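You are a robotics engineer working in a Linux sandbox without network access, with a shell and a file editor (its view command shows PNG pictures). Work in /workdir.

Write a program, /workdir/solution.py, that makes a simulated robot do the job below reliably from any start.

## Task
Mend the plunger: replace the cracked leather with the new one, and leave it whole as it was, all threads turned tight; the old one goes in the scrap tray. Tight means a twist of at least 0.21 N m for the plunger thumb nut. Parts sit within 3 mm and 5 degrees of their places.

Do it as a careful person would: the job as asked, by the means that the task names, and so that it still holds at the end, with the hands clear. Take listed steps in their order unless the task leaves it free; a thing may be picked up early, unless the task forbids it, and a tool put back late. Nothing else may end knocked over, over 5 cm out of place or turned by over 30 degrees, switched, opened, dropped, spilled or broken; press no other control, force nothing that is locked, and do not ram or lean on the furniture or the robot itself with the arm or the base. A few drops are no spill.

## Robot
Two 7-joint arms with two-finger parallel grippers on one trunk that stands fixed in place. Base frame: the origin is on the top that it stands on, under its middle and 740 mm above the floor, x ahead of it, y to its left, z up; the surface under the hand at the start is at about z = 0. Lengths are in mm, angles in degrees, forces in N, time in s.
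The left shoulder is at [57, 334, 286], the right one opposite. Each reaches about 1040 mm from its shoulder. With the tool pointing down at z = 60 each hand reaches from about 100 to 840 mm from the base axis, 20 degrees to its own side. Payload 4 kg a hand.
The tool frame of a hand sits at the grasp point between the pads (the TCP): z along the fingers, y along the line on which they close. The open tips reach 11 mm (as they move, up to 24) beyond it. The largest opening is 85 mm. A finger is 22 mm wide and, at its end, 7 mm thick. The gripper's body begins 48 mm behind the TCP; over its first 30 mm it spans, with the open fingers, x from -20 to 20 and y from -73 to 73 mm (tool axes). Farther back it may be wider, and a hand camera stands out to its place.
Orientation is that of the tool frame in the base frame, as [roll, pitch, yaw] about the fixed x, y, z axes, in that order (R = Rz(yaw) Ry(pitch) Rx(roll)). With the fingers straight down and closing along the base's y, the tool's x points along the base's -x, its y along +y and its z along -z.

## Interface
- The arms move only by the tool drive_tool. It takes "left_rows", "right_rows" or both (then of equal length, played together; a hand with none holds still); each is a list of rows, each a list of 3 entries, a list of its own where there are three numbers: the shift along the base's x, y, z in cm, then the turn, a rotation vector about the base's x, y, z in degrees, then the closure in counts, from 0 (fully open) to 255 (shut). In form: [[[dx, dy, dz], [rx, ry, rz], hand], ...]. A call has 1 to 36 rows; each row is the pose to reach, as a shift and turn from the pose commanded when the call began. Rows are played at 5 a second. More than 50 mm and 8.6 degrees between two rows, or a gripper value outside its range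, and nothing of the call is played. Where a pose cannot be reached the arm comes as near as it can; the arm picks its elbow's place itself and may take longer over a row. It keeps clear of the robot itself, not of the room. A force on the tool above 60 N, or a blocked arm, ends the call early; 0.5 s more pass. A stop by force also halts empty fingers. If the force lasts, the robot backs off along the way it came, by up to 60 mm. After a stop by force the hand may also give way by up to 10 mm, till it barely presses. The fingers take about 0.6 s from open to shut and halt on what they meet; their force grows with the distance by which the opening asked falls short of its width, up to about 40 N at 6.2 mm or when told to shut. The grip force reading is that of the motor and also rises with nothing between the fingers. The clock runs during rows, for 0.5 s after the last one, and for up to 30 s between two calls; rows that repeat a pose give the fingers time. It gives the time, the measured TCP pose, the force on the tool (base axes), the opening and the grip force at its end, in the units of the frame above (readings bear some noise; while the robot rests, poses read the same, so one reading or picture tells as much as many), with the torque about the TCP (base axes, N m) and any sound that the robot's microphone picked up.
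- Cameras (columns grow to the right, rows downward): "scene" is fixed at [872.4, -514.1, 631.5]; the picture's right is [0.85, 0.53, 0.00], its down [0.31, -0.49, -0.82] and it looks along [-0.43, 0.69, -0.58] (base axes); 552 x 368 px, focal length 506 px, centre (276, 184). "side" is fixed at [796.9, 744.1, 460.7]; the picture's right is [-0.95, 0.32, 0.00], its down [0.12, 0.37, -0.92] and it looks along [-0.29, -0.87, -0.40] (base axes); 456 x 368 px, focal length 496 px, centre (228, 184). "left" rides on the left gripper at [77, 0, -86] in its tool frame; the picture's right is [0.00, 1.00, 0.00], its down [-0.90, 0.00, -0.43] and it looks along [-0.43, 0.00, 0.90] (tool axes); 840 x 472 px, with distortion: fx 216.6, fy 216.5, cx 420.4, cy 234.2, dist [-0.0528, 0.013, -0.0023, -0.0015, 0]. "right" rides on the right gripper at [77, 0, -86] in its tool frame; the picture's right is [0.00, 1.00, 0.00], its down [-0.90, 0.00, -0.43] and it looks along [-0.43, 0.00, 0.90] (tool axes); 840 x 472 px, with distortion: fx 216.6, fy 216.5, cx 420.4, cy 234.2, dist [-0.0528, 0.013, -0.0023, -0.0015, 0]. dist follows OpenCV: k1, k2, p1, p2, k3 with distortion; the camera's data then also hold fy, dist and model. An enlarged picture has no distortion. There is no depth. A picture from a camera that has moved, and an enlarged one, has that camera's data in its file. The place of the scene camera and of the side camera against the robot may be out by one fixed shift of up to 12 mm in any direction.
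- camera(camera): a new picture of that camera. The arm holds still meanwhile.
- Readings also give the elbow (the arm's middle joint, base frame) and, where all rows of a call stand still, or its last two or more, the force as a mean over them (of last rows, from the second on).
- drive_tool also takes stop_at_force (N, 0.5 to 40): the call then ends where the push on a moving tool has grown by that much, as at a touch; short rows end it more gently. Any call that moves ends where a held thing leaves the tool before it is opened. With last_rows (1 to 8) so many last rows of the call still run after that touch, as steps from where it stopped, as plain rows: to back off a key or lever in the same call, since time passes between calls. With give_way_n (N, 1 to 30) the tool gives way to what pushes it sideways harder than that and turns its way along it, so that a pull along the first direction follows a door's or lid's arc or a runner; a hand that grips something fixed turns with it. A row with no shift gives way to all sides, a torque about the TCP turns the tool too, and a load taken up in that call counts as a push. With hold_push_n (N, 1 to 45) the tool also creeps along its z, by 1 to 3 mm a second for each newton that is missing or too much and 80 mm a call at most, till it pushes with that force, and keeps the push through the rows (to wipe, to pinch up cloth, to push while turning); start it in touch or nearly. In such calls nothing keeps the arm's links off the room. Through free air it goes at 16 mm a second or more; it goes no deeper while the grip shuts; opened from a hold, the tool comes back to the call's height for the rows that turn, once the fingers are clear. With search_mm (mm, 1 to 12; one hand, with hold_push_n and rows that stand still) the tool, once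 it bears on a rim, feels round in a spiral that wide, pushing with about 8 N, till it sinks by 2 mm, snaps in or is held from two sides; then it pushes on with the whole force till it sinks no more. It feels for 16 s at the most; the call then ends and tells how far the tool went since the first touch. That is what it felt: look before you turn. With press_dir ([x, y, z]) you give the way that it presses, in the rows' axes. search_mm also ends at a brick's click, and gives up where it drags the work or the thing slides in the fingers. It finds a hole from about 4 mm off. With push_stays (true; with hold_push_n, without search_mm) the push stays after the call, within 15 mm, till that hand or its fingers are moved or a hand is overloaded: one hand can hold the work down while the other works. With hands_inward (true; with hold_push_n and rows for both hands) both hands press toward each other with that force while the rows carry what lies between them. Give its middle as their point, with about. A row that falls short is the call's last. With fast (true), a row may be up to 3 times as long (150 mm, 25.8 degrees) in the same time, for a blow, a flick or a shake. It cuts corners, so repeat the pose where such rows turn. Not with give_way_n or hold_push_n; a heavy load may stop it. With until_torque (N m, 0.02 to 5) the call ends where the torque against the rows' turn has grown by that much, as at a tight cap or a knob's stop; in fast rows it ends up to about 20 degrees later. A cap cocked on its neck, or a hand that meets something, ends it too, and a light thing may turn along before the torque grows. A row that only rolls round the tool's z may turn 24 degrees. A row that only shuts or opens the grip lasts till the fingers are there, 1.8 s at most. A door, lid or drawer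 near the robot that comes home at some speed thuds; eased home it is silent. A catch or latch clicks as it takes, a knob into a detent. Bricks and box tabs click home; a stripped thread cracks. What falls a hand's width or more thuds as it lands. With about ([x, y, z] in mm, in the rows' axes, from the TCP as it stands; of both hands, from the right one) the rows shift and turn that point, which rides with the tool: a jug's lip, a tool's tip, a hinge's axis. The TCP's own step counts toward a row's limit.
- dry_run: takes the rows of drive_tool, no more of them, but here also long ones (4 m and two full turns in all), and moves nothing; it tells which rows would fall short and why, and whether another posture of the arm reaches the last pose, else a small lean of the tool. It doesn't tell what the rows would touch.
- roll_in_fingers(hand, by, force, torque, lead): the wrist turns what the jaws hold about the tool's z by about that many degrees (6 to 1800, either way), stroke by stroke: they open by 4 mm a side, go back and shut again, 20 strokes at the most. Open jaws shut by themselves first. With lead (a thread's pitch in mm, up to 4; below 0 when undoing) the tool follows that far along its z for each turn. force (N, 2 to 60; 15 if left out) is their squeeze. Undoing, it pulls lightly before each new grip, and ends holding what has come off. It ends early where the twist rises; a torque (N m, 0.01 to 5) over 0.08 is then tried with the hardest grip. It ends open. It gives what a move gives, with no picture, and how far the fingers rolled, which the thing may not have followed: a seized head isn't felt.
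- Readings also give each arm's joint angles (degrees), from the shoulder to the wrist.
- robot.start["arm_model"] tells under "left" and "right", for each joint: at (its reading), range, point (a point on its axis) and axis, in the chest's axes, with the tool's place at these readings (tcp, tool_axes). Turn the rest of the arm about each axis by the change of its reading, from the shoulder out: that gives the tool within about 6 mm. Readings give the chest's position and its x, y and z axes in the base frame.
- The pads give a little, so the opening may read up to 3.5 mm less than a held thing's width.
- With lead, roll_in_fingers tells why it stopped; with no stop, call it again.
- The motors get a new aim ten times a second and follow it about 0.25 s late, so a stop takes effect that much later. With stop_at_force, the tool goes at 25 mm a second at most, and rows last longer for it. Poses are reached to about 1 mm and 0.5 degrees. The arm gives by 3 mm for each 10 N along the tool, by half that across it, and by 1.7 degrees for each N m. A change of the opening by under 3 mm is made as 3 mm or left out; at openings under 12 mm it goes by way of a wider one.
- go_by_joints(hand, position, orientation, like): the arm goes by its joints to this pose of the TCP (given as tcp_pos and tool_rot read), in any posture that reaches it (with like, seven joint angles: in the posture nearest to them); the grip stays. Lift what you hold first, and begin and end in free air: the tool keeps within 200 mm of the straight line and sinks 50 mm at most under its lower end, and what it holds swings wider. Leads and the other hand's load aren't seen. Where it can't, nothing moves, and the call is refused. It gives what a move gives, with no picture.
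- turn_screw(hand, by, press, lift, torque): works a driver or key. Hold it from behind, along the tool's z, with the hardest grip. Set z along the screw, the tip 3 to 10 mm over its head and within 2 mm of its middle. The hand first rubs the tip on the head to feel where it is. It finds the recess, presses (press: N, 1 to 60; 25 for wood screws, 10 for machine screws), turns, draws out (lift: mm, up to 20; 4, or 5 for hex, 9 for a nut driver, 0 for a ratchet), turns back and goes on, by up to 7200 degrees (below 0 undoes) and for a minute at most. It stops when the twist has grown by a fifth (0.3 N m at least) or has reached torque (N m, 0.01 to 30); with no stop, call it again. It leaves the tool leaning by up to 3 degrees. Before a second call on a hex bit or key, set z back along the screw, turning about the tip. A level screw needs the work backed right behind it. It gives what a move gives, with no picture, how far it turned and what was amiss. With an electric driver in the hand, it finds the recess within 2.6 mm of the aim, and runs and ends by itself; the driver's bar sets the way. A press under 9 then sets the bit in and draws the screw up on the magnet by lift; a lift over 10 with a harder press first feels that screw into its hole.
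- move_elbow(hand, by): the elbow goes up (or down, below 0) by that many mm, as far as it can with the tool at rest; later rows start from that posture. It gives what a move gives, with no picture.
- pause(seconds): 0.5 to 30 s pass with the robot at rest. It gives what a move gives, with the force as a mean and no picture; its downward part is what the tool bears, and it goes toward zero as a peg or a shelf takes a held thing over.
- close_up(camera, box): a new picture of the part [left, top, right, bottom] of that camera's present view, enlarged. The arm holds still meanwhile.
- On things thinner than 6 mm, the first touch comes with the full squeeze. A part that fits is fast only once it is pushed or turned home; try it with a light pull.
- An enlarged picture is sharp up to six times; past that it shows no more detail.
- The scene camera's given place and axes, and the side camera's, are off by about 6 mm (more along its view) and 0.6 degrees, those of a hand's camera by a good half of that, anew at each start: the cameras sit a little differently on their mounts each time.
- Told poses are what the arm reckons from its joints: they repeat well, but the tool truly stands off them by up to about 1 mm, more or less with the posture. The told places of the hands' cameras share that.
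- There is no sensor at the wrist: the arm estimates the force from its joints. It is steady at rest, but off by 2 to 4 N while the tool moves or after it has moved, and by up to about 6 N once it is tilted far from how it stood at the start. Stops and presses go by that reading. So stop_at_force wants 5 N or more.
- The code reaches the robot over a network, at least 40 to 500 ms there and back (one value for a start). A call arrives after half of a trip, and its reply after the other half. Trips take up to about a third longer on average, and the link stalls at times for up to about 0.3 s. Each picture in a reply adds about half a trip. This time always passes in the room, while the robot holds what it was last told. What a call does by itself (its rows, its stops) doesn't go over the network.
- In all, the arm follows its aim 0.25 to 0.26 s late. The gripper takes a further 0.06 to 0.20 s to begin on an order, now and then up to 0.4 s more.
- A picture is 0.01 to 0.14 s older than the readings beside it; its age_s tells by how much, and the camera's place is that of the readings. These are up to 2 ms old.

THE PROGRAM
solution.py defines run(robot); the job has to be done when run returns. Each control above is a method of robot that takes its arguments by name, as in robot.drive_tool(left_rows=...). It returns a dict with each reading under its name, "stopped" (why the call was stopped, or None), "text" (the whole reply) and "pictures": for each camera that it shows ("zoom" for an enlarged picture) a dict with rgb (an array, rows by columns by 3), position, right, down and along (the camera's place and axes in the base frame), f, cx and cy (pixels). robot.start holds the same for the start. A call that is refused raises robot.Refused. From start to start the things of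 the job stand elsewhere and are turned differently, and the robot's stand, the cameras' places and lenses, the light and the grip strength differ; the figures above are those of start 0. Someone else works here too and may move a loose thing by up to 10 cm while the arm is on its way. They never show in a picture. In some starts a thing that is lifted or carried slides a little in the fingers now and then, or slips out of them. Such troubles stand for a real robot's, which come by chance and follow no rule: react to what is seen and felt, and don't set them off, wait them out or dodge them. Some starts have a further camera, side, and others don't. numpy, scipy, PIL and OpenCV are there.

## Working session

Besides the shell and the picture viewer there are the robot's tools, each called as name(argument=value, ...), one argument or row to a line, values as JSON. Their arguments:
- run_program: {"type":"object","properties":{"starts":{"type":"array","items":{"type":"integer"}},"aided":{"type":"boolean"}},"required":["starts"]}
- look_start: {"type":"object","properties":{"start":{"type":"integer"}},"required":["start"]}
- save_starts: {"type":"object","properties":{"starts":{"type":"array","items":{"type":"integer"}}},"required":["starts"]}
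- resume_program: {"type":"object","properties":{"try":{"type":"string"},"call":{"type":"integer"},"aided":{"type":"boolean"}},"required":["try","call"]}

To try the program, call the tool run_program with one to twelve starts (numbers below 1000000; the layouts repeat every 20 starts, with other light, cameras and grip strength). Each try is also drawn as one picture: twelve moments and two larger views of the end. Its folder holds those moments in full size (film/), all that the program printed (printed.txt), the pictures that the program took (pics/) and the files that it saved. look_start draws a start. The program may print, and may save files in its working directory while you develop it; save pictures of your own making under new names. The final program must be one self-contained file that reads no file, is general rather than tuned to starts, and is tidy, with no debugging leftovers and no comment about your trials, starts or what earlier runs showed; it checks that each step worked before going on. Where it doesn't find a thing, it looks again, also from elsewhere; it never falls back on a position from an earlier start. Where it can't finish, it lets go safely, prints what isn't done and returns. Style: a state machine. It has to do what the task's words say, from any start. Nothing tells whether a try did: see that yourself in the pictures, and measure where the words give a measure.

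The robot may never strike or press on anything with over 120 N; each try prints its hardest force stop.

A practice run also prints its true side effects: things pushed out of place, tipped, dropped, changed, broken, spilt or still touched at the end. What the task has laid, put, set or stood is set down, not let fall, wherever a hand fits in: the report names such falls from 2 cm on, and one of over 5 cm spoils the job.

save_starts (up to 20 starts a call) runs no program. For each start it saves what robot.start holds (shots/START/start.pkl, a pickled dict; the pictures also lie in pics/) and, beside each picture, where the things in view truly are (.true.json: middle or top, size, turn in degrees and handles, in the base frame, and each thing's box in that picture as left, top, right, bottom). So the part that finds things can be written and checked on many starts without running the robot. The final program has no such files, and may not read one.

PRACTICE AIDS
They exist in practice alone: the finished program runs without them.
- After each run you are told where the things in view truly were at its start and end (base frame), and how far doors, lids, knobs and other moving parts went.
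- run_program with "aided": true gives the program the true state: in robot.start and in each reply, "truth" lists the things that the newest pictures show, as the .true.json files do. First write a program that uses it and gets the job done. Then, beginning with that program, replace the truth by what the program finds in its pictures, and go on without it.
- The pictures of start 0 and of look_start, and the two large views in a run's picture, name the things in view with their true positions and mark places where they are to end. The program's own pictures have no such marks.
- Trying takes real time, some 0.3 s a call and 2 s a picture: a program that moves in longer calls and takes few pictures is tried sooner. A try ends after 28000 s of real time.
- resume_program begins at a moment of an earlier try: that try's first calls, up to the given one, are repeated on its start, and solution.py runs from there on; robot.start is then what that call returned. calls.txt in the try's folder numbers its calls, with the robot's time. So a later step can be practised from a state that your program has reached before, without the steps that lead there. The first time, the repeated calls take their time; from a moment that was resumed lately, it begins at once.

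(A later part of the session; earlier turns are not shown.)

```bash
cd /workdir; sed -n 900,1362p sol.py
```

```text
        for arm in self.arms:
            arm.stand_by()
        print('The plunger is mended: new leather in, nut tight, cracked leather in the scrap tray.')

    def recover(self):
        """Frees the hands and finds out where things stand."""
        if self.stud is None:
            return self.survey
        arm = self.main
        self.withdraw_helper()
        if not self.astray():
            self.last_seen = arm.pose()[0]
        if self.held is None or not arm.holds(self.held):
            self.held = None
            arm.grip(max(arm.read('opening') + 10, 40))
        self.rise()
        self.read_stack()
        return self.next_step()

    def give_up(self):
        """Lets go as safely as it can and tells what is left undone."""
        steps = [self.withdraw_helper, self.rise]
        if self.held is not None:
            steps.append(self.park)
        elif self.main.read('grip_force') > 6:
            steps.insert(1, lambda: self.main.grip(self.main.read('opening') + 12))
        for step in steps + [arm.stand_by for arm in self.arms]:
            try:
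                step()
            except Setback as setback:
                print(f'While letting go: {setback}')
        undone = [f'the {part.name} is not fitted' for index, part in enumerate(MENDED)
                  if self.stack[:index + 1] != MENDED[:index + 1]]
        undone += ['the nut is not tight'] * (not self.tight)
        undone += ['the cracked leather is not in the scrap tray'] * (not self.scrapped)
        print('Not done: ' + ('; '.join(undone) or 'the last inspection') + '.')

    # ---- handling

    def flying_height(self, axes):
        """The TCP's height at which the fingers and their load clear everything."""
        points = hand_points(0)
        if self.held is not None:
            points = np.vstack([points, self.hold.foot + self.held.shape.points @ self.hold.axes.T])
        return FLYING - (points @ axes.T)[:, 2].min()

    def rise(self):
        position, axes = self.main.aim
        height = self.flying_height(axes)
        if position[2] < height - 1:
            self.main.move(at_height(position, height), pace=20)

    def travel(self, position, axes, opening=None):
        """Goes to a pose, over the top of everything unless it is close by."""
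        arm = self.main
        here, here_axes = arm.aim
        pace = 35 if self.held is None else 25
        if distance(here[:2], position[:2]) > 12 or np.linalg.norm(turn_vector(axes @ here_axes.T)) > 12:
            self.rise()
            if opening is not None:
                arm.set_opening(opening)
            arm.move(at_height(position, max(position[2], self.flying_height(axes))), axes, pace)
        elif opening is not None:
            arm.set_opening(opening)
        if distance(arm.aim[0], position) > 1 or opening is not None:
            arm.move(position, axes, pace)

    def close_on(self, part, position, axes):
        """Feels its way down round the part and grips it."""
        arm = self.main
        way = unit(position - arm.aim[0])
        arm.settle(position - 30 * way, axes)
        if arm.move(position, axes, pace=4, stop_at_force=8) and distance(arm.pose()[0], position) > 2.5:
            raise Setback(f'the fingers met something on their way to the {part.name}')
        arm.grip(part.shut)
        if not arm.holds(part):
            raise Setback(f'the fingers missed the {part.name}')

    def taken(self, part, hold):
        self.held, self.grasp, self.hold = part, hold, hold
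        self.stack = tuple(other for other in self.stack if other is not part)
        self.places.pop(part, None)
        self.check_hold()

    def set_down(self, spot, heading, opening):
        """Lowers the held part till it stands on the spot, and lets go."""
        arm, part = self.main, self.held
        self.travel(*resting_pose(part, self.hold, spot + 35 * UP, heading))
        self.check_hold()
        position, axes = resting_pose(part, self.hold, spot, heading)
        touched = (arm.move(position + 8 * UP, axes, pace=5, stop_at_force=10)
                   or arm.move(position - 12 * UP, axes, pace=2, stop_at_force=6))
        if not touched or arm.pose()[0][2] > position[2] + 5:
            raise Setback(f'the {part.name} did not come to stand where it should')
        self.held, self.places[part] = None, Place(spot)
        arm.grip(opening)
        arm.move(arm.aim[0] + 35 * UP, pace=12)

    def withdraw_helper(self):
        helper = self.helper
        position, axes = helper.aim
        if position[2] < FLYING + 10:
            helper.grip(75)
            helper.move(position - 80 * axes[:, 2], pace=15)
            helper.move(helper.aim[0] + 60 * UP)
        if distance(helper.aim[0], helper.home) > 10:
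            helper.move(helper.home, tool_axes(helper.bearing(helper.home)))

    def take_hold_of_nut(self):
        """Brings the open fingers round the nut on the stud."""
        arm = self.main
        self.check_stack()
        arm.grip(NUT.width + 21)
        fit = arm.view(self.stud + 38 * UP, 40).find(
            NUT.shape, [Place(self.stud + (NUT.seat + lift) * UP) for lift in (0, 5, 10)], 3, 1, (1, 1, 4, 0, 0, 0))
        position, axes = tool_pose(upright_hold(NUT), Place(at_height(self.stud, fit.foot[2])), arm.bearing(self.stud))
        if arm.move(position, axes, pace=4, stop_at_force=8):
            raise Setback('the fingers met something on their way to the nut')
        arm.settle(position, axes)

    def nut_in_fingers(self):
        """The place of the nut on the stud, seen between the fingers."""
        position, axes = self.main.pose()
        expected = at_height(self.stud, (position + axes @ upright_hold(NUT).foot)[2])
        fit = self.main.view(expected + 9 * UP, 28).find(
            NUT.shape, [Place(expected + lift * UP) for lift in (-4, 0, 4)], 3, 1, (1, 1, 4, 0, 0, 0))
        if not sure(fit, 0.35):
            raise Setback('the nut is not between the fingers')
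        return fit

    def centre_on_nut(self):
        """Sets the open hand square round the nut; gives the nut's height above its seat."""
        arm = self.main
        foot = at_height(self.stud, self.nut_in_fingers().foot[2])
        arm.settle(*tool_pose(upright_hold(NUT), Place(foot), heading_and_tilt(arm.aim[1])[0]))
        return foot[2] - FLANGE - NUT.seat

    def stroke(self, swing, by, **options):
        """Grips the nut with the hand swung from its middle heading, and turns it along its thread."""
        arm = self.main
        axes = tool_axes(arm.bearing(self.stud) + swing)
        if np.linalg.norm(turn_vector(axes @ arm.aim[1].T)) > 5:
            arm.move(axes=axes)
            self.centre_on_nut()
        arm.grip(NUT.shut)
        if not arm.holds(NUT):
            raise Setback('the fingers missed the nut')
        arm.move(arm.aim[0] + by / 360 * PITCH * UP, turn(by * UP) @ arm.aim[1], **options)

    def draw_off_nut(self):
        """Pulls lightly at the nut, and lifts it off if it follows; else lets go of it."""
        arm = self.main
        position = arm.pose()[0]
        arm.move(position + 3.5 * UP, pace=1.2)
        if arm.pose()[0][2] > position[2] + 2 and not arm.move(position + 12 * UP, pace=1.5, stop_at_force=7):
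            return True
        arm.move(position, pace=2)
        arm.grip(NUT.width + 14)
        return False

    def held_well(self):
        """Whether the held part can be put in its place as it is held; for the nut, its axis must be the tool's."""
        if self.held is NUT:
            return abs(self.hold.foot[0]) < 2 and abs(lean_of(self.hold)) < 3
        return not fallen(self.hold)

    # ---- planning

    def support(self, point):
        """The thing that lies under the point, if it is not the bare table."""
        for thing in (TRAY, BLOCK, BOARD):
            place = self.places[thing]
            if thing.shape.radii((point - place.foot) @ place.axes) < thing.shape.rim:
                return thing
        return None

    def ground(self, point):
        """The height of what lies under the point."""
        thing = self.support(point)
        if thing is None:
            return 0.
        return self.places[thing].foot[2] + (TRAY_FLOOR if thing is TRAY else thing.shape.height)

    def clearance(self, points, besides=None):
        """How far the points keep from the things on the table, and from the leaflet along the board's near edge."""
        board = self.places[BOARD]
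        across = (points - board.foot) @ board.axes[:, 1] * np.sign(board.foot @ board.axes[:, 1])
        gaps = [np.maximum(across + BOARD.shape.core[1] + 25 + 0.35 * points[:, 2], points[:, 2] - 280)]
        for thing, place in self.places.items():
            if thing in (BOARD, besides):
                continue
            if thing is TRAY:
                wall = np.abs(TRAY.shape.radii((points - place.foot) @ place.axes) - TRAY.shape.rim + 1.5) - 1.5
                gaps.append(np.maximum(wall, TRAY.shape.gap(place, points)))
            elif thing is BLOCK:
                set_screw = 13 * place.axes[:, 0]
                gaps += [BLOCK.shape.gap(place, points + shift) for shift in (set_screw, -set_screw)]
                beside = np.linalg.norm((points - self.stud)[:, :2], axis=1) - NEW.shape.radius
                gaps.append(np.maximum(beside, points[:, 2] - FLANGE - STUD_TOP - 3))
            else:
                gaps.append(thing.shape.gap(place, points))
        return np.min(gaps, 0)

    def choose_heading(self, pose_at, opening, besides=None, headings=None):
        """The cost and heading of the best among the poses that pose_at gives for headings."""
        arm, hand = self.main, hand_points(opening)
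        bearing, present = arm.bearing(pose_at(0)[0]), heading_and_tilt(arm.aim[1])[0]
        options = []
        for heading in np.round(bearing, -1) + np.arange(-110, 111, 10) if headings is None else headings:
            position, axes = pose_at(heading)
            gap = self.clearance(position + hand @ axes.T, besides).min()
            stretch = max(arm.stretch(at_height(position, height), axes) for height in (position[2], FLYING + 35))
            cost = (np.interp(gap, [-100, 0, 15], [800, 15, 0]) + 80 * abs(axes[2, 1])
                    + np.interp(abs((heading - bearing + 180) % 360 - 180), [0, 110, 150, 180], [0, 3.3, 10, 50])
                    + 0.02 * abs(arm.swing(heading - present, position))
                    + np.interp(stretch - arm.REACH, [-500, -420, -60, 0, 200], [100, 0, 0, 4, 1000]))
            options.append((cost, heading))
        return min(options)

    def choose_grasp(self, part, place, goal=None):
        """The hold and heading with which to take the part, so that it can also be stood on the goal."""
        tilt, towards = angle_between(place.axes[:, 2], UP), heading_of(place.axes[:, 2])
        if tilt < 40:
            grasps = [(upright_hold(part, lean), None, 0.6 * abs(lean)) for lean in (0, -15, -25, 15)]
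        else:
            ways = [(180, None)] if tilt > 170 else [(tilt, [towards]), (-tilt, [towards + 180])]
            grasps = [(waist_hold(part, lean, way), headings, 0.4 * tilt_left(lean - way))
                      for way, headings in ways for lean in (30, 15, 0, -25, -50)]
        options = []
        for hold, headings, drawback in grasps:
            cost, heading = self.choose_heading(partial(tool_pose, hold, place), held_width(part, hold) + 24,
                                                BLOCK if part in self.stack else part, headings)
            if goal is not None:
                cost += self.choose_heading(partial(resting_pose, part, hold, goal), part.width + 10, part)[0]
            options.append((cost + drawback, hold, heading))
        return min(options, key=lambda option: option[0])[1:]

    def free_spot(self):
        """A spot on the board, not far from the hand, with room all round for the held part and the hand; and the
        hand's heading there."""
        arm, part, board = self.main, self.held, self.places[BOARD]
        half = BOARD.shape.core - part.shape.radius - 20
        grid = np.stack(np.meshgrid(*(np.linspace(-size, size, int(size / 10)) for size in half), [BOARD_TOP]), -1)
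        spots = board.foot + grid.reshape(-1, 3) @ board.axes.T
        room = self.clearance(spots) - part.shape.radius
        stretch = np.linalg.norm(spots + (FLYING + 26 + arm.WRIST) * UP - arm.shoulder, axis=1)
        drawbacks = (np.maximum(45 - room, 0) + np.maximum(stretch - arm.REACH + 15, 0)
                     + 0.08 * np.linalg.norm((spots - arm.aim[0])[:, :2], axis=1))
        best = np.inf, None, None
        for index in np.argsort(drawbacks):
            if drawbacks[index] < best[0]:
                cost, heading = self.choose_heading(partial(resting_pose, part, self.hold, spots[index]),
                                                    held_width(part, self.hold) + 14)
                best = min(best, (cost + drawbacks[index], index, heading))
        return spots[best[1]], best[2]

    # ---- looking

    def see_hold(self, part, hold, lifted):
        """How the part sits in the fingers. While it stands its height is known; once lifted it can only slide down."""
        arm = self.main
        view = arm.view(part.shape.middle(placed(hold, *arm.pose())), part.shape.radius + 14)
        position, axes = arm.pose_in(view)
        expected = placed(hold, position, axes)
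        shape = part.shape
        if part in (OLD, NEW):
            shape = shape.squashed(min(1, (arm.read('opening') + 0.7) / (2 * shape.radius)))
        if lifted:
            doubt, shifts = (0.4, 0.4, 5), np.outer([3, 0, -3, -6, -9, -12], UP)
        else:
            doubt, shifts = (3, 3, 0.4), np.outer([-4, 0, 4], axes[:, 0])
        fit = max((view.refine(shape, Place(expected.foot + shift, expected.axes), (*doubt, 6, 6, 0), 2.5)
                   for shift in shifts), key=merit)
        if angle_between(fit.axes[:, 2], expected.axes[:, 2]) < 2:
            fit = view.refine(shape, Place(fit.foot, expected.axes), (*doubt, 0, 0, 0), 1)
        if fit.edges < 0.3:
            raise Setback(f'the {part.name} cannot be made out in the fingers')
        return Place((fit.foot - position) @ axes, axes.T @ fit.axes, fit.edges)

    def check_hold(self):
        """Sees that the part is still in the fingers, and how it sits there."""
        if not self.main.holds(self.held):
            raise Setback(f'the {self.held.name} has slipped out of the fingers')
        self.hold = self.see_hold(self.held, self.grasp, lifted=True)

    def lies_flat(self, leather):
        """Whether the leather has gone over the boss and lies on the flange."""
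        view = self.main.view(self.stud + 8 * UP, leather.shape.radius + 14)
        fit = view.find(leather.shape, [Place(self.stud + UP)], 8, 1, (3, 3, 3, 6, 6, 0))
        return angle_between(fit.axes[:, 2], UP) < 3 and distance(fit.foot, self.stud) < 3

    def plunger_view(self):
        return self.main.view(self.stud + 20 * UP, 48)

    def see_plunger(self, view=None):
        """Tells whether the plunger, with the parts that it should bear, is in view, and notes its place."""
        fit = (view or self.plunger_view()).find(plunger_shape(self.stack), [Place(self.stud)], 12, 1.2,
                                                 (5, 5, 0.3, 0, 0, 0), count=2)
        if sure(fit):
            self.move_stud(fit.foot)
        return sure(fit)

    def move_stud(self, foot):
        self.stud = at_height(foot, FLANGE)
        self.places[BLOCK] = self.places[BLOCK]._replace(foot=at_height(foot, BOARD_TOP))

    def read_stack(self):
        """Looks which parts the plunger bears; if it has been moved, looks for it first."""
        arm = self.main
        stacks = {stack[:count] for stack in (AS_FOUND, MENDED) for count in range(4)}
        stacks = [stack for stack in stacks if not set(stack) & {self.held, *self.places}]
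        for swing, search in ((0, False), (60, False), (0, True), (-60, True)):
            if search:
                self.places[BLOCK] = self.search(BLOCK, self.stud)
                self.move_stud(self.places[BLOCK].foot)
            heading = arm.bearing(self.stud) + swing
            axes, aside = tool_axes(heading), 0 if self.held is None else self.ASIDE
            self.travel(at_height(self.stud - aside * direction(heading), self.flying_height(axes) + 4), axes)
            view = self.plunger_view()
            fits = [(view.find(plunger_shape(stack, lift), [Place(self.stud)], 30 if search else 12, 1.2,
                               (5, 5, 0.3, 0, 0, 0), count=2), stack)
                    for stack in stacks for lift in (np.arange(0, 11, 1.5) if NUT in stack else [0])]
            fit, stack = max(fits, key=lambda entry: merit(entry[0]))
            if sure(fit):
                self.stack = stack
                self.move_stud(fit.foot)
                return
        raise Setback('the plunger cannot be made out')

    def check_stack(self):
        expected = self.stack
        self.read_stack()
        if self.stack != expected:
            raise Setback('the plunger bears ' + (', '.join(part.name for part in self.stack) or 'nothing'))

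    def locate_tray(self, hold):
        """Looks into the tray till it is seen where it was believed to be; gives the middle of its floor, and the
        heading at which a leather with that hold goes in."""
        arm = self.main
        for _ in range(5):
            tray = self.places[TRAY]
            heading = self.choose_heading(partial(resting_pose, OLD, hold, tray.foot + TRAY_FLOOR * UP),
                                          OLD.width + 10, OLD)[1]
            position, axes = resting_pose(OLD, hold, at_height(tray.foot, FLYING), heading)
            self.travel(position - (self.ASIDE + 15) * direction(heading), axes)
            places = lying_places(TRAY, tray.foot, BOARD_TOP) + lying_places(TRAY, tray.foot, 0)
            fit = arm.view(tray.foot + 15 * UP, 95).find(TRAY.shape, places, 30, 3, (10, 10, 0.5, 0, 0, 8), count=6)
            self.places[TRAY] = fit if sure(fit) else self.search(TRAY, tray.foot)
            if sure(fit) and distance(fit.foot[:2], tray.foot[:2]) < 2:
                return fit.foot + TRAY_FLOOR * UP, heading
        raise Setback('the tray does not keep still')

    def check_scrap(self):
        """Sees that the cracked leather lies in the tray."""
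        hold = self.choose_grasp(OLD, Place(self.places[TRAY].foot + TRAY_FLOOR * UP))[0]
        floor = self.locate_tray(hold)[0]
        fit = self.main.view(floor + 8 * UP, 65).find(OLD.shape, lying_places(OLD, floor, floor[2]), 28, 1.5,
                                                      (9, 9, 4, 10, 10, 10))
        self.scrapped = sure(fit, 0.35)
        if not self.scrapped:
            raise Setback('the cracked leather is not in the tray')
        self.places[OLD] = fit

    def see_loose(self, part, believed):
        """The place of a loose part that lies, any way up, near where it is believed to be."""
        middle = part.shape.middle(believed)
        view = self.main.view(middle, part.shape.radius + 28)
        ground = self.ground(middle)
        places = [believed] + lying_places(part, middle, ground if ground > BOARD_TOP + 1 else BOARD_TOP / 2)
        fit = view.find(part.shape, places, 28, 1.5, (9, 9, 5, 10, 10, 10), count=8)
        flat = [axes for axes in (LEVEL, DOWN) if angle_between(fit.axes[:, 2], axes[:, 2]) < 4]
        fit, turning = (fit._replace(axes=flat[0]), 0) if flat else (fit, 3)
        sunk, sight = self.ground(part.shape.middle(fit)) - lowest(part, fit), fit.foot - view.eye
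        if abs(sunk) > 5.5:
            return view.refine(part.shape, fit, (3, 3, 3, turning, turning, turning), 1)
        standing = Place(fit.foot + sight * sunk / sight[2], fit.axes)
        return view.refine(part.shape, standing, (3, 3, 0.3, turning, turning, turning), 1)

    def locate(self, part):
        """Hovers over a loose part till two looks agree; gives its place and the hold and heading to take it with."""
        believed, mistaken = self.places.get(part), []
        for _ in range(8):
            if believed is None:
                believed = self.search(part, self.last_seen, mistaken)
            hold, heading = self.choose_grasp(part, believed)
            position, axes = tool_pose(hold, believed, heading)
            self.travel(position - self.HOVER * axes[:, 2], axes, held_width(part, hold) + 24)
            fit = self.see_loose(part, believed)
            if not sure(fit, 0.42 if part is NUT else 0.5):
                if self.places.pop(part, None):
                    self.last_seen = believed.foot
                else:
                    mistaken.append(believed.foot)
                believed = None
                continue
            self.places[part] = fit
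            if (believed.edges and distance(part.shape.middle(fit), part.shape.middle(believed)) < 1.5
                    and angle_between(fit.axes[:, 2], believed.axes[:, 2]) < 4):
                return fit, hold, heading
            believed = fit
        raise Setback(f'the {part.name} cannot be made out')

    def look_down_on(self, point, height):
        arm = self.main
        heading = arm.bearing(point)
        axes = tool_axes(heading)
        position = at_height(point - arm.camera_place[0] * direction(heading), height)
        while arm.stretch(position, axes) > arm.REACH - 10:
            position -= 10 * direction(heading)
        self.travel(position, axes)
        return arm.view(at_height(point, BOARD_TOP), 0.65 * height)

    def overviews(self, near):
        """Views of the table from one place after another."""
        board = self.places.get(BOARD)
        if near is not None:
            yield self.look_down_on(near, 240)
        if self.held is None:
            self.main.stand_by()
        for name in self.fixed_cameras:
            yield View(self.link.call('camera', camera=name)['pictures'][name])
        if board is None:
            spots = [np.array([550., across, 0.]) for across in (0, -200, 200)]
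        else:
            spots = [board.foot + along * board.axes[:, 0] for along in (0, -190, 190)]
        for spot in spots:
            yield self.look_down_on(spot, 380 if board is None else 300)

    def could_lie(self, part, view, mistaken, points):
        """Whether a loose part could lie at the points: near the board, not on the leaflet, clear of the others."""
        board = self.places[BOARD]
        taken = [place.foot for thing, place in self.places.items() if thing not in (BOARD, TRAY, part)]
        good = BOARD.shape.radii((points - board.foot) @ board.axes) < 150
        for spot in taken + list(mistaken):
            good &= np.linalg.norm((points - spot)[:, :2], axis=1) > 24
        ring = np.array([(part.shape.radius + 14) * direction(heading) for heading in range(0, 360, 45)])
        return good & (view.likeness(GROUND, points[:, None] + ring - part.shape.height / 2 * UP) > 0.55)

    def search(self, thing, near=None, mistaken=()):
        """The rough place of a thing anywhere on or about the board. A part that was last seen near some point may
        have fallen over or onto the plunger's block."""
        shape, board = thing.shape, self.places.get(BOARD)
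        for view in self.overviews(near):
            if thing is BOARD:
                fit = view.find(shape, lying_places(thing, [550, 0], 0), 400, 12, (30, 30, 0, 0, 0, 5))
            elif shape.core.any():
                fit = view.find(shape, lying_places(thing, board.foot, BOARD_TOP), 400, 5, (10, 10, 0, 0, 0, 8),
                                allowed=lambda points: BOARD.shape.radii((points - board.foot) @ board.axes) < 150)
            else:
                areas = [(lying_places(thing, board.foot, BOARD_TOP)[:1 if near is None else None], 400)]
                if near is not None:
                    areas.append((lying_places(thing, self.stud, BOARD_TOP + BLOCK_TOP), 75))
                fit = max((view.find(shape, places, radius, 2.5, (10, 10, 3, 8, 8, 8), count=6,
                                     allowed=partial(self.could_lie, thing, view, mistaken))
                           for places, radius in areas), key=merit)
                fit = fit._replace(foot=at_height(shape.middle(fit), lowest(thing, fit)), axes=LEVEL)
            if sure(fit):
                return fit._replace(edges=0.)
        raise Setback(f'the {thing.name} is nowhere to be seen')


def run(robot):
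    Job(robot).run()
```

```bash
cd /workdir; cat dev.py mk.py drop1.py lg.sh off.py mont.py; ls runs | tail -30
```

```text
# ======================= development hooks (not part of the final program)
import pickle as _pk, functools as _ft, traceback as _tb
_D = dict(truth={}, n=0, last=None, job=None)
_TN = {'thumb nut': 'plunger thumb nut', 'spreader': 'iron spreader', 'new leather': 'new leather', 'cracked leather': 'cracked leather', 'scrap tray': 'scrap tray'}
_log = open('log.txt', 'w')
def L(*a):
    print('%6.1f' % _D['job'].link.readings['time_s'] if _D['job'] else '', *a, file=_log); _log.flush()
def _r(a, n=1): return np.round(np.asarray(a, float), n).tolist()
_call = Link.call
def _call2(self, control, **a):
    try:
        rep = _call(self, control, **a)
    except Setback as e:
        L('  REFUSED', control, e); raise
    _D['n'] += 1
    if rep['time_s'] - _D.setdefault('t0', rep['time_s']) > _LIMIT: raise _TimeUp()
    for t in rep.get('truth') or []: _D['truth'][t['name']] = t
    extra = [s for s in rep['text'].split('\n') if s and not s.startswith(('left_', 'right_', 'chest', 'time', 'stop', 'truth', 'right joints', 'left joints', 'right mean', 'left mean', 'picture', '{', '['))]
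    if control in ('drive_tool', 'roll_in_fingers', 'go_by_joints'):
        h = a.get('hand') or ('left' if 'left_rows' in a else 'right')
        L('    #%d %s %s' % (_D['n'], control[:4], h[0]), rep[h + '_tcp_pos'], _r(rep[h + '_tool_rot'], 0), 'F', rep[h + '_contact_force'], 'Tz', rep[h + '_ft_torque'][2], 'o', rep[h + '_opening'], 'g', rep[h + '_grip_force'],
          'j', [int(x) for x in rep[h + '_joint angles']], (rep['stopped'] or '')[:150], [e[:110] for e in extra] or '')
    return rep
Link.call = _call2
_vi = View.__init__
def _vi2(self, picture, shift=(0., 0., 0.)):
    _vi(self, picture, shift); self.n = _D['vn'] = _D['n']
    j = _D['job']
    _pk.dump(dict(pic={k: v for k, v in picture.items() if k != 'rgb'}, jpg=cv2.imencode('.png', picture['rgb'][:, :, ::-1])[1], shift=shift, truth=_D['truth'], state=_D.get('state'),
                  last={k: v for k, v in j.link.readings.items() if k not in ('pictures', 'text', 'arm_model')}), open('v%03d.pkl' % self.n, 'wb'))
View.__init__ = _vi2
_find = View.find
def _find2(self, shape, places, *a, **k):
    f = _find(self, shape, places, *a, **k)
    th = [t for t in (NUT, SPREADER, NEW, OLD, TRAY, BOARD, BLOCK) if t.shape is shape]
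    if th:
        t = _D['truth'].get(_TN.get(th[0].name)); mid = shape.middle(f)
        L('  v%03d find' % self.n, th[0].name, _r(f.foot), 'axis', _r(f.axes[:, 2], 2), 'e%.2f c%.2f' % (f.edges, f.colour), 'err', t and _r(mid - t['centre']), t and t.get('tilt'))
    else:
        _D.setdefault('stk', []).append('%d:%.2f/%.2f' % (len(shape.sections) - 1, f.edges, f.colour))
    return f
View.find = _find2
_ALL = {t.name: t for t in (NUT, SPREADER, NEW, OLD, TRAY, BOARD, BLOCK)}
def _pack(v):
    if isinstance(v, Thing): return ('T', v.name)
    if isinstance(v, Place): return ('P', tuple(v))
    if isinstance(v, Arm): return ('A', v.name)
    if isinstance(v, dict): return ('D', [(_pack(a), _pack(b)) for a, b in v.items()])
    if isinstance(v, (tuple, list, set)): return ('L', type(v).__name__, [_pack(a) for a in v])
    return ('V', v)
def _unpack(v, job):
    k = v[0]
    if k == 'T': return _ALL[v[1]]
    if k == 'P': return Place(*v[1])
    if k == 'A': return [a for a in job.arms if a.name == v[1]][0]
    if k == 'D': return {_unpack(a, job): _unpack(b, job) for a, b in v[1]}
    if k == 'L': return {'tuple': tuple, 'list': list, 'set': set}[v[1]](_unpack(a, job) for a in v[2])
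    return v[1]
def _save(job, name):
    st = {k: _pack(v) for k, v in vars(job).items() if k not in ('link', 'arms', 'fixed_cameras', 'survey')}
    arms = {a.name: dict(closure=a.closure, aim=a.aim, camera_shift=a.camera_shift) for a in job.arms}
    _pk.dump(dict(job=st, arms=arms, state=name, n=_D['n'], cams=list(job.fixed_cameras)), open('s%03d.pkl' % _D['n'], 'wb'))
class _TimeUp(Exception): pass
_LIMIT = 1300
_RESUME = None
_FIRST = None
def _wrap(name, after=None):
    f = getattr(Job, name)
    @_ft.wraps(f)
    def g(self, *a, **k):
        if after is None: _save(self, name)
        if after is None: _D['state'] = name; L('STATE', name, 'call', _D['n'], [p.name for p in self.stack], self.held and self.held.name)
        _D['stk'] = []
        try:
            r = f(self, *a, **k)
        except Setback as e:
            L('  SETBACK', name, e, {n: (t.get('centre'), t.get('tilt')) for n, t in _D['truth'].items() if n in _TN.values()} if after is None else '', _D['stk']); raise
        if after: after(self, r)
        return r
    setattr(Job, name, g)
for _n in 'survey gauge unscrew pull_spreader lift_leather fetch park scrap fit tighten screw_down inspect recover give_up turn_over'.split():
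    if hasattr(Job, _n): _wrap(_n)
_wrap('read_stack', lambda s, r: L('  stack', [p.name for p in s.stack], _r(s.stud), sorted(_D['stk'], key=lambda x: -float(x[2:6]) * (1 + float(x[7:])))[:6], 'shift', _r(s.main.camera_shift)))
_wrap('see_plunger', lambda s, r: L('  see', r, _r(s.stud), _D['stk']))
_sh = Job.see_hold
def _sh2(self, part, hold, lifted):
    h = _sh(self, part, hold, lifted); t = _D['truth'].get(_TN[part.name]); p, a = self.main.pose()
    L('  v%03d hold' % _D['vn'], part.name, 'lifted' if lifted else 'standing', _r(h.foot), 'lean %.1f' % lean_of(h), 'moved', _r(h.foot - hold.foot), 'e%.2f' % h.edges, 'err', t and _r((part.shape.middle(placed(h, p, a)) - t['centre']) @ a), t and t.get('tilt'))
    return h
Job.see_hold = _sh2
_sl = Job.see_loose
def _sl2(self, part, believed):
    f = _sl(self, part, believed); t = _D['truth'].get(_TN[part.name])
    L('  v%03d loose' % _D['vn'], part.name, _r(f.foot), 'tilt %.0f' % angle_between(f.axes[:, 2], UP), 'e%.2f c%.2f' % (f.edges, f.colour), 'err', t and _r(part.shape.middle(f) - t['centre']), t and t.get('tilt'))
    return f
Job.see_loose = _sl2
def run(robot):
    if _RESUME:
        import base64
        sv = _pk.loads(base64.b64decode(_RESUME)); _D['n'] = sv['n']; robot.start['pictures'] = robot.start.get('pictures') or {}
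        class _J: link = None
        _D['job'] = None
    job = Job(robot); _D['job'] = job
    if _RESUME:
        for k, v in sv['job'].items(): setattr(job, k, _unpack(v, job))
        for a in job.arms: vars(a).update(sv['arms'][a.name])
        job.fixed_cameras = sv['cams']
        first = getattr(job, _FIRST or sv['state']); _sv = job.survey
        def survey():
            job.survey = _sv; return first
        job.survey = survey
    try:
        job.run()
    except _TimeUp:
        L('TIME UP'); print('TIME UP')
    except Exception:
        L(_tb.format_exc()); raise
    L('END', {n: (t.get('centre'), t.get('tilt'), t.get('yaw')) for n, t in _D['truth'].items()})
import sys, base64
s=open('sol.py').read(); d=open('dev.py').read()
args=dict(a.split('=') for a in sys.argv[1:])
if 'state' in args: d=d.replace("_RESUME = None","_RESUME = %r"%base64.b64encode(open(args['state'],'rb').read()).decode())
if 'first' in args: d=d.replace("_FIRST = None","_FIRST = %r"%args['first'])
if 'limit' in args: d=d.replace("_LIMIT = 1300","_LIMIT = "+args['limit'])
if 'extra' in args: d+='\n'+open(args['extra']).read()
open('solution.py','w').write(s+d)
compile(s+d,'x','exec')
_drops = dict(left=None)
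def _dropper(name):
    f = getattr(Job, name)
    @_ft.wraps(f)
    def g(self):
        if _drops['left'] is None:
            seed = int(abs(self.link.robot.start['left_tcp_pos'][0]) * 10 + abs(self.link.robot.start['right_tcp_pos'][1]) * 10)
            _drops['rng'] = np.random.default_rng(seed); _drops['left'] = _DROPS(seed)
        if self.held in _WHICH and _drops['left'] and not fallen(self.hold):
            _drops['left'] -= 1; rng = _drops['rng']; arm = self.main
            along = self.places[BOARD].axes[:, 0] * rng.choice([-1, 1])
            spot = self.stud + rng.uniform(*_RANGE) * turn(rng.uniform(-60, 60) * UP) @ along
            heading = heading_and_tilt(arm.aim[1])[0]
            position, axes = tool_pose(self.hold, Place(at_height(spot, FLYING)), heading)
            self.travel(position, axes)
            L('DROP', self.held.name, 'at', _r(spot - self.stud))
            arm.grip(arm.read('opening') + 8); arm.grip(0)
            raise Setback('dropped on purpose')
        return f(self)
    setattr(Job, name, g)
_DROPS = lambda seed: [0, 2, 2][seed % 3]
_WHICH = (SPREADER,)
_RANGE = (18, 75)
_dropper('park'); _dropper('fit')
#!/bin/bash
# lg.sh run start pattern nth after
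f=runs/$1_start$2/log.txt
n=$(grep -n -E "$3" $f | sed -n "${4:-1}p" | cut -d: -f1)
sed -n "$((n-${6:-0})),$((n+${5:-30}))p" $f | sed -e 's/the commanded pose now.*//' -e 's/; the commanded pose is now.*//' -e 's/stopped in row/row/' -e 's/the force on the tool changed by as much as was asked/TOUCH/' -e 's/\.0\([],]\)/\1/g' -e 's/, /,/g' | cut -c1-${W:-260}
import pickle, glob, re, sys, importlib
import numpy as np, cv2
import sol as S
def load(f):
    d=pickle.load(open(f,'rb')); pic=dict(d['pic']); pic['rgb']=cv2.imdecode(d['jpg'],1)[:,:,::-1]; d['pic']=pic
    d['view']=S.View(pic,d['shift']); return d
def overlay(d,items,scale=1.5):
    v=d['view']; im=np.ascontiguousarray(d['pic']['rgb'][:,:,::-1]); im=cv2.resize(im,None,fx=scale,fy=scale,interpolation=cv2.INTER_CUBIC)
    for (shape,place),col in zip(items,[(0,255,0),(0,0,255),(255,0,0),(255,255,0)]*3):
        P,_=shape.edges(place,v.eye)
        for u in v.pixels(P): cv2.circle(im,tuple(int(round((a+.5)*scale-.5)) for a in u),1,col,-1)
    return im
def views(run,pat):
    out=[]
    for l in open(run+'/log.txt'):
        m=re.search(r'v(\d+) find '+pat,l)
        if m: out.append(run+'/v%s.pkl'%m.group(1))
    return out
import sys,cv2,numpy as np
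def mont(files,out='tmp/v.png',cols=3,W=620):
    ims=[]
    for f in files:
        im=cv2.imread(f) if isinstance(f,str) else f
        if im is None: continue
        im=cv2.resize(im,(W,int(im.shape[0]*W/im.shape[1])),interpolation=cv2.INTER_AREA if im.shape[1]>W else cv2.INTER_CUBIC)
        if isinstance(f,str): cv2.putText(im,f.split('/')[-1][:-4],(4,16),0,.55,(0,255,255),1)
        ims.append(im)
    H=max(i.shape[0] for i in ims)
    ims=[np.pad(i,((0,H-i.shape[0]),(0,0),(0,0))) for i in ims]
    while len(ims)%cols: ims.append(np.zeros_like(ims[0]))
    cv2.imwrite(out,np.vstack([np.hstack(ims[i:i+cols]) for i in range(0,len(ims),cols)]))
if __name__=='__main__':
    d=sys.argv[1]; cols=int(sys.argv[2]); W=int(sys.argv[3])
    mont([f'{d}/{n}.png' for n in sys.argv[4:]],cols=cols,W=W)
017_start49
017_start52
017_start54
017_start56
017_start58
018_start54
019_start61
019_start62
019_start63
019_start65
019_start66
019_start67
019_start69
019_start72
019_start73
019_start74
019_start76
019_start78
020_start81
020_start82
020_start83
020_start85
020_start87
020_start88
020_start91
020_start92
020_start93
020_start94
020_start96
020_start98
```

```bash
cd /workdir; for s in 81 82 83 85 87 88 91 92 93 94 96 98; do echo "== $s"; grep -E "stack \[|  see " runs/020_start$s/log.txt | head -14 | sed -e "s/\[\('[0-9]:[^]]*\)\]//" | cut -c1-170; done | head -150
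```

```text
== 81
  46.7   stack ['cracked leather', 'spreader', 'thumb nut'] [552.5, 37.8, 58.0]  shift [-2.2, -1.4, 5.4]
 310.8   stack ['cracked leather', 'spreader'] [552.5, 37.9, 58.0]  shift [-2.2, -1.4, 5.4]
 367.9   stack ['cracked leather'] [551.7, 38.3, 58.0]  shift [-2.2, -1.4, 5.4]
 419.1   see True [552.4, 37.7, 58.0] 
 431.0   stack ['new leather'] [552.3, 38.1, 58.0]  shift [-2.2, -1.4, 5.4]
 447.3   see True [552.0, 38.2, 58.0] 
 457.1   stack ['new leather', 'spreader'] [552.0, 38.3, 58.0]  shift [-2.2, -1.4, 5.4]
 472.6   see True [551.7, 38.4, 58.0] 
 502.9   stack ['new leather', 'spreader'] [552.0, 38.2, 58.0]  shift [-2.2, -1.4, 5.4]
 725.9   stack ['new leather', 'spreader'] [552.0, 38.6, 58.0]  shift [-2.2, -1.4, 5.4]
 904.7   stack ['new leather', 'spreader'] [552.5, 38.0, 58.0]  shift [-2.2, -1.4, 5.4]
1105.6   stack ['new leather', 'spreader'] [552.1, 38.1, 58.0]  shift [-2.2, -1.4, 5.4]
1293.9   stack ['new leather', 'spreader'] [553.1, 37.8, 58.0]  shift [-2.2, -1.4, 5.4]
1458.3   stack ['new leather', 'spreader'] [553.0, 38.0, 58.0]  shift [-2.2, -1.4, 5.4]
== 82
  48.1   stack ['cracked leather', 'spreader', 'thumb nut'] [447.9, -22.8, 58.0]  shift [0.6, -0.3, 1.5]
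 289.9   stack ['cracked leather', 'spreader'] [448.0, -22.6, 58.0]  shift [0.6, -0.3, 1.5]
 341.2   stack ['cracked leather'] [449.2, -22.2, 58.0]  shift [0.6, -0.3, 1.5]
 358.7   stack ['cracked leather'] [449.0, -22.5, 58.0]  shift [0.6, -0.3, 1.5]
 406.5   see True [448.0, -22.6, 58.0] 
 445.7   see True [448.3, -22.5, 58.0] 
 485.1   see True [448.1, -22.5, 58.0] 
 495.5   stack ['new leather'] [448.7, -22.0, 58.0]  shift [0.6, -0.3, 1.5]
 516.0   stack ['new leather'] [448.7, -21.9, 58.0]  shift [0.6, -0.3, 1.5]
== 83
  48.6   stack ['cracked leather', 'spreader', 'thumb nut'] [561.7, -42.3, 58.0]  shift [-1.3, 2.2, 4.0]
 302.1   stack ['cracked leather', 'spreader'] [561.4, -42.0, 58.0]  shift [-1.3, 2.2, 4.0]
 352.1   stack ['cracked leather'] [560.5, -42.5, 58.0]  shift [-1.3, 2.2, 4.0]
 381.4   stack ['cracked leather'] [560.6, -42.5, 58.0]  shift [-1.3, 2.2, 4.0]
 419.5   stack ['cracked leather'] [560.6, -42.5, 58.0]  shift [-1.3, 2.2, 4.0]
 467.4   see True [561.4, -42.6, 58.0] 
 479.3   stack ['new leather'] [560.6, -42.3, 58.0]  shift [-1.3, 2.2, 4.0]
 498.1   see True [560.7, -42.3, 58.0] 
 509.3   stack ['new leather', 'spreader'] [560.4, -42.1, 58.0]  shift [-1.3, 2.2, 4.0]
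 527.5   see True [560.9, -42.5, 58.0] 
 558.0   see True [560.6, -42.3, 58.0] 
 788.4   stack ['new leather', 'spreader', 'thumb nut'] [560.4, -42.1, 58.0]  shift [-1.3, 2.2, 4.0]
== 85
  49.4   stack ['cracked leather', 'spreader', 'thumb nut'] [513.1, -18.4, 58.0]  shift [-0.1, -1.6, -0.3]
 318.0   stack ['cracked leather', 'spreader'] [513.3, -18.3, 58.0]  shift [-0.1, -1.6, -0.3]
 369.4   stack ['cracked leather'] [513.0, -18.9, 58.0]  shift [-0.1, -1.6, -0.3]
 499.0   stack ['cracked leather'] [513.2, -18.8, 58.0]  shift [-0.1, -1.6, -0.3]
 546.0   see True [513.6, -18.3, 58.0] 
 559.5   stack [] [513.4, -18.3, 58.0]  shift [-0.1, -1.6, -0.3]
 560.7   see True [513.8, -18.2, 58.0] 
 574.1   stack [] [513.7, -18.1, 58.0]  shift [-0.1, -1.6, -0.3]
 575.3   see True [513.4, -18.3, 58.0] 
 614.0   see True [513.9, -18.1, 58.0] 
 627.4   stack [] [513.5, -18.1, 58.0]  shift [-0.1, -1.6, -0.3]
 628.6   see True [513.5, -18.4, 58.0] 
 640.3   stack [] [513.7, -18.3, 58.0]  shift [-0.1, -1.6, -0.3]
 641.4   see True [513.7, -18.0, 58.0] 
== 87
  57.8   stack ['cracked leather', 'spreader', 'thumb nut'] [508.4, 39.2, 58.0]  shift [3.4, 4.0, 1.3]
 340.8   stack ['cracked leather', 'spreader'] [508.8, 39.1, 58.0]  shift [3.4, 4.0, 1.3]
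 409.7   stack ['cracked leather'] [509.7, 39.3, 58.0]  shift [3.4, 4.0, 1.3]
 473.9   see True [508.9, 39.4, 58.0] 
 489.1   stack ['new leather'] [509.7, 38.8, 58.0]  shift [3.4, 4.0, 1.3]
 512.5   see True [509.4, 38.7, 58.0] 
 528.3   stack ['new leather', 'spreader'] [509.9, 38.5, 58.0]  shift [3.4, 4.0, 1.3]
 714.4   see True [509.7, 38.5, 58.0] 
 750.3   stack ['new leather', 'spreader'] [509.8, 38.6, 58.0]  shift [3.4, 4.0, 1.3]
 872.4   stack ['new leather', 'spreader'] [509.9, 38.6, 58.0]  shift [3.4, 4.0, 1.3]
 881.8   stack ['new leather', 'spreader'] [509.9, 38.7, 58.0]  shift [3.4, 4.0, 1.3]
 896.3   stack ['new leather', 'spreader'] [509.6, 38.7, 58.0]  shift [3.4, 4.0, 1.3]
 911.1   stack ['new leather', 'spreader'] [509.8, 38.6, 58.0]  shift [3.4, 4.0, 1.3]
 925.6   stack ['new leather', 'spreader'] [509.7, 38.8, 58.0]  shift [3.4, 4.0, 1.3]
== 88
  53.8   stack ['cracked leather', 'spreader', 'thumb nut'] [470.1, -44.3, 58.0]  shift [-2.8, 5.0, 2.5]
 321.1   stack ['cracked leather', 'spreader'] [470.8, -44.5, 58.0]  shift [-2.8, 5.0, 2.5]
 376.0   stack ['cracked leather'] [471.6, -44.4, 58.0]  shift [-2.8, 5.0, 2.5]
 411.6   stack ['cracked leather'] [471.4, -44.6, 58.0]  shift [-2.8, 5.0, 2.5]
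 457.6   stack ['cracked leather'] [471.5, -44.8, 58.0]  shift [-2.8, 5.0, 2.5]
 527.7   see True [470.5, -44.9, 58.0] 
 540.7   stack ['new leather'] [471.1, -44.3, 58.0]  shift [-2.8, 5.0, 2.5]
 563.4   see True [471.0, -44.6, 58.0] 
 575.5   stack ['new leather', 'spreader'] [471.2, -44.3, 58.0]  shift [-2.8, 5.0, 2.5]
 595.7   see True [471.3, -44.5, 58.0] 
 849.1   stack ['new leather', 'spreader', 'thumb nut'] [471.9, -44.5, 58.0]  shift [-2.8, 5.0, 2.5]
== 91
  59.3   stack ['cracked leather', 'spreader', 'thumb nut'] [555.8, 68.2, 58.0]  shift [-2.2, -2.3, 0.4]
 346.1   stack ['cracked leather', 'spreader'] [555.9, 68.3, 58.0]  shift [-2.2, -2.3, 0.4]
 414.9   stack ['cracked leather'] [555.4, 68.5, 58.0]  shift [-2.2, -2.3, 0.4]
 480.6   see True [555.8, 68.6, 58.0] 
 498.7   stack ['new leather'] [555.8, 69.0, 58.0]  shift [-2.2, -2.3, 0.4]
 522.0   see True [555.7, 69.5, 58.0] 
 571.1   see True [555.8, 69.2, 58.0] 
 616.1   see True [555.7, 69.2, 58.0] 
 659.8   see True [556.0, 69.3, 58.0] 
 704.4   see True [555.8, 69.3, 58.0] 
 749.3   see True [555.6, 69.3, 58.0] 
 793.1   see True [556.1, 69.1, 58.0] 
 836.8   see True [555.8, 69.5, 58.0] 
 882.6   see True [556.2, 69.2, 58.0] 
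== 92
  52.5   stack ['cracked leather', 'spreader', 'thumb nut'] [559.6, -104.5, 58.0]  shift [1.0, -0.9, 3.6]
 301.2   stack ['cracked leather', 'spreader'] [559.7, -104.3, 58.0]  shift [1.0, -0.9, 3.6]
 397.7   stack ['cracked leather', 'spreader'] [559.8, -104.2, 58.0]  shift [1.0, -0.9, 3.6]
 459.6   stack ['cracked leather'] [560.2, -105.0, 58.0]  shift [1.0, -0.9, 3.6]
 516.7   see True [559.9, -104.6, 58.0] 
 530.2   stack ['new leather'] [560.6, -103.9, 58.0]  shift [1.0, -0.9, 3.6]
 549.4   see True [560.5, -103.8, 58.0] 
 589.7   see True [560.2, -103.9, 58.0] 
 628.1   see True [560.7, -104.0, 58.0] 
 643.5   stack ['new leather', 'spreader'] [560.7, -103.5, 58.0]  shift [1.0, -0.9, 3.6]
 786.7   stack ['new leather', 'spreader'] [560.8, -103.6, 58.0]  shift [1.0, -0.9, 3.6]
 817.2   see True [560.5, -103.5, 58.0] 
 851.2   stack ['new leather', 'spreader'] [560.9, -103.7, 58.0]  shift [1.0, -0.9, 3.6]
 970.5   stack ['new leather', 'spreader'] [560.9, -103.5, 58.0]  shift [1.0, -0.9, 3.6]
== 93
  55.1   stack ['cracked leather', 'spreader', 'thumb nut'] [585.3, 92.1, 58.0]  shift [-5.8, 5.6, 3.8]
 326.6   stack ['cracked leather', 'spreader'] [584.7, 91.8, 58.0]  shift [-5.8, 5.6, 3.8]
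 383.9   stack ['cracked leather'] [585.9, 91.6, 58.0]  shift [-5.8, 5.6, 3.8]
 597.8   stack ['cracked leather'] [586.0, 91.8, 58.0]  shift [-5.8, 5.6, 3.8]
 795.4   stack ['cracked leather'] [585.9, 91.7, 58.0]  shift [-5.8, 5.6, 3.8]
 986.4   stack ['cracked leather'] [586.2, 91.6, 58.0]  shift [-5.8, 5.6, 3.8]
 986.4   stack ['cracked leather'] [586.1, 91.6, 58.0]  shift [-5.8, 5.6, 3.8]
1048.6   see True [585.1, 92.0, 58.0] 
1101.7   see True [585.3, 91.6, 58.0] 
1151.9   see True [585.1, 91.7, 58.0] 
1168.7   stack [] [584.9, 91.7, 58.0]  shift [-5.8, 5.6, 3.8]
1170.8   see True [585.2, 91.6, 58.0] 
1187.1   stack [] [585.2, 91.8, 58.0]  shift [-5.8, 5.6, 3.8]
1189.2   see True [585.0, 91.6, 58.0] 
== 94
  45.9   stack ['cracked leather', 'spreader', 'thumb nut'] [617.3, -171.0, 58.0]  shift [-0.3, -0.1, 1.1]
 305.6   stack ['cracked leather', 'spreader'] [616.6, -170.6, 58.0]  shift [-0.3, -0.1, 1.1]
 330.6   stack ['cracked leather', 'spreader'] [616.9, -171.5, 58.0]  shift [-0.3, -0.1, 1.1]
 330.6   stack ['cracked leather', 'spreader'] [616.9, -171.4, 58.0]  shift [-0.3, -0.1, 1.1]
 358.4   stack ['cracked leather', 'spreader'] [617.6, -172.5, 58.0]  shift [-0.3, -0.1, 1.1]
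 359.8   stack ['cracked leather', 'spreader'] [617.5, -172.5, 58.0]  shift [-0.3, -0.1, 1.1]
 387.1   stack ['cracked leather', 'spreader'] [617.4, -173.5, 58.0]  shift [-0.3, -0.1, 1.1]
 387.1   stack ['cracked leather', 'spreader'] [617.3, -173.5, 58.0]  shift [-0.3, -0.1, 1.1]
 412.2   stack ['cracked leather', 'spreader'] [616.9, -174.2, 58.0]  shift [-0.3, -0.1, 1.1]
 412.2   stack ['cracked leather', 'spreader'] [617.0, -174.2, 58.0]  shift [-0.3, -0.1, 1.1]
 437.2   stack ['cracked leather', 'spreader'] [617.7, -175.3, 58.0]  shift [-0.3, -0.1, 1.1]
 438.7   stack ['cracked leather', 'spreader'] [617.7, -174.8, 58.0]  shift [-0.3, -0.1, 1.1]
 463.8   stack ['cracked leather', 'spreader'] [618.6, -176.5, 58.0]  shift [-0.3, -0.1, 1.1]
 465.3   stack ['cracked leather', 'spreader'] [618.6, -176.6, 58.0]  shift [-0.3, -0.1, 1.1]
== 96
  52.9   stack ['cracked leather', 'spreader', 'thumb nut'] [687.9, -158.5, 58.0]  shift [2.1, -2.6, -2.7]
 332.5   stack ['cracked leather', 'spreader'] [687.5, -158.1, 58.0]  shift [2.1, -2.6, -2.7]
 387.5   stack ['cracked leather'] [687.2, -157.9, 58.0]  shift [2.1, -2.6, -2.7]
 423.2   stack ['cracked leather'] [686.7, -158.4, 58.0]  shift [2.1, -2.6, -2.7]
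 455.5   stack ['cracked leather'] [686.9, -158.4, 58.0]  shift [2.1, -2.6, -2.7]
 455.5   stack ['cracked leather'] [686.8, -158.4, 58.0]  shift [2.1, -2.6, -2.7]
 514.5   see True [687.4, -157.8, 58.0] 
 528.5   stack [] [687.5, -157.8, 58.0]  shift [2.1, -2.6, -2.7]
 530.3   see True [687.5, -157.7, 58.0] 
```

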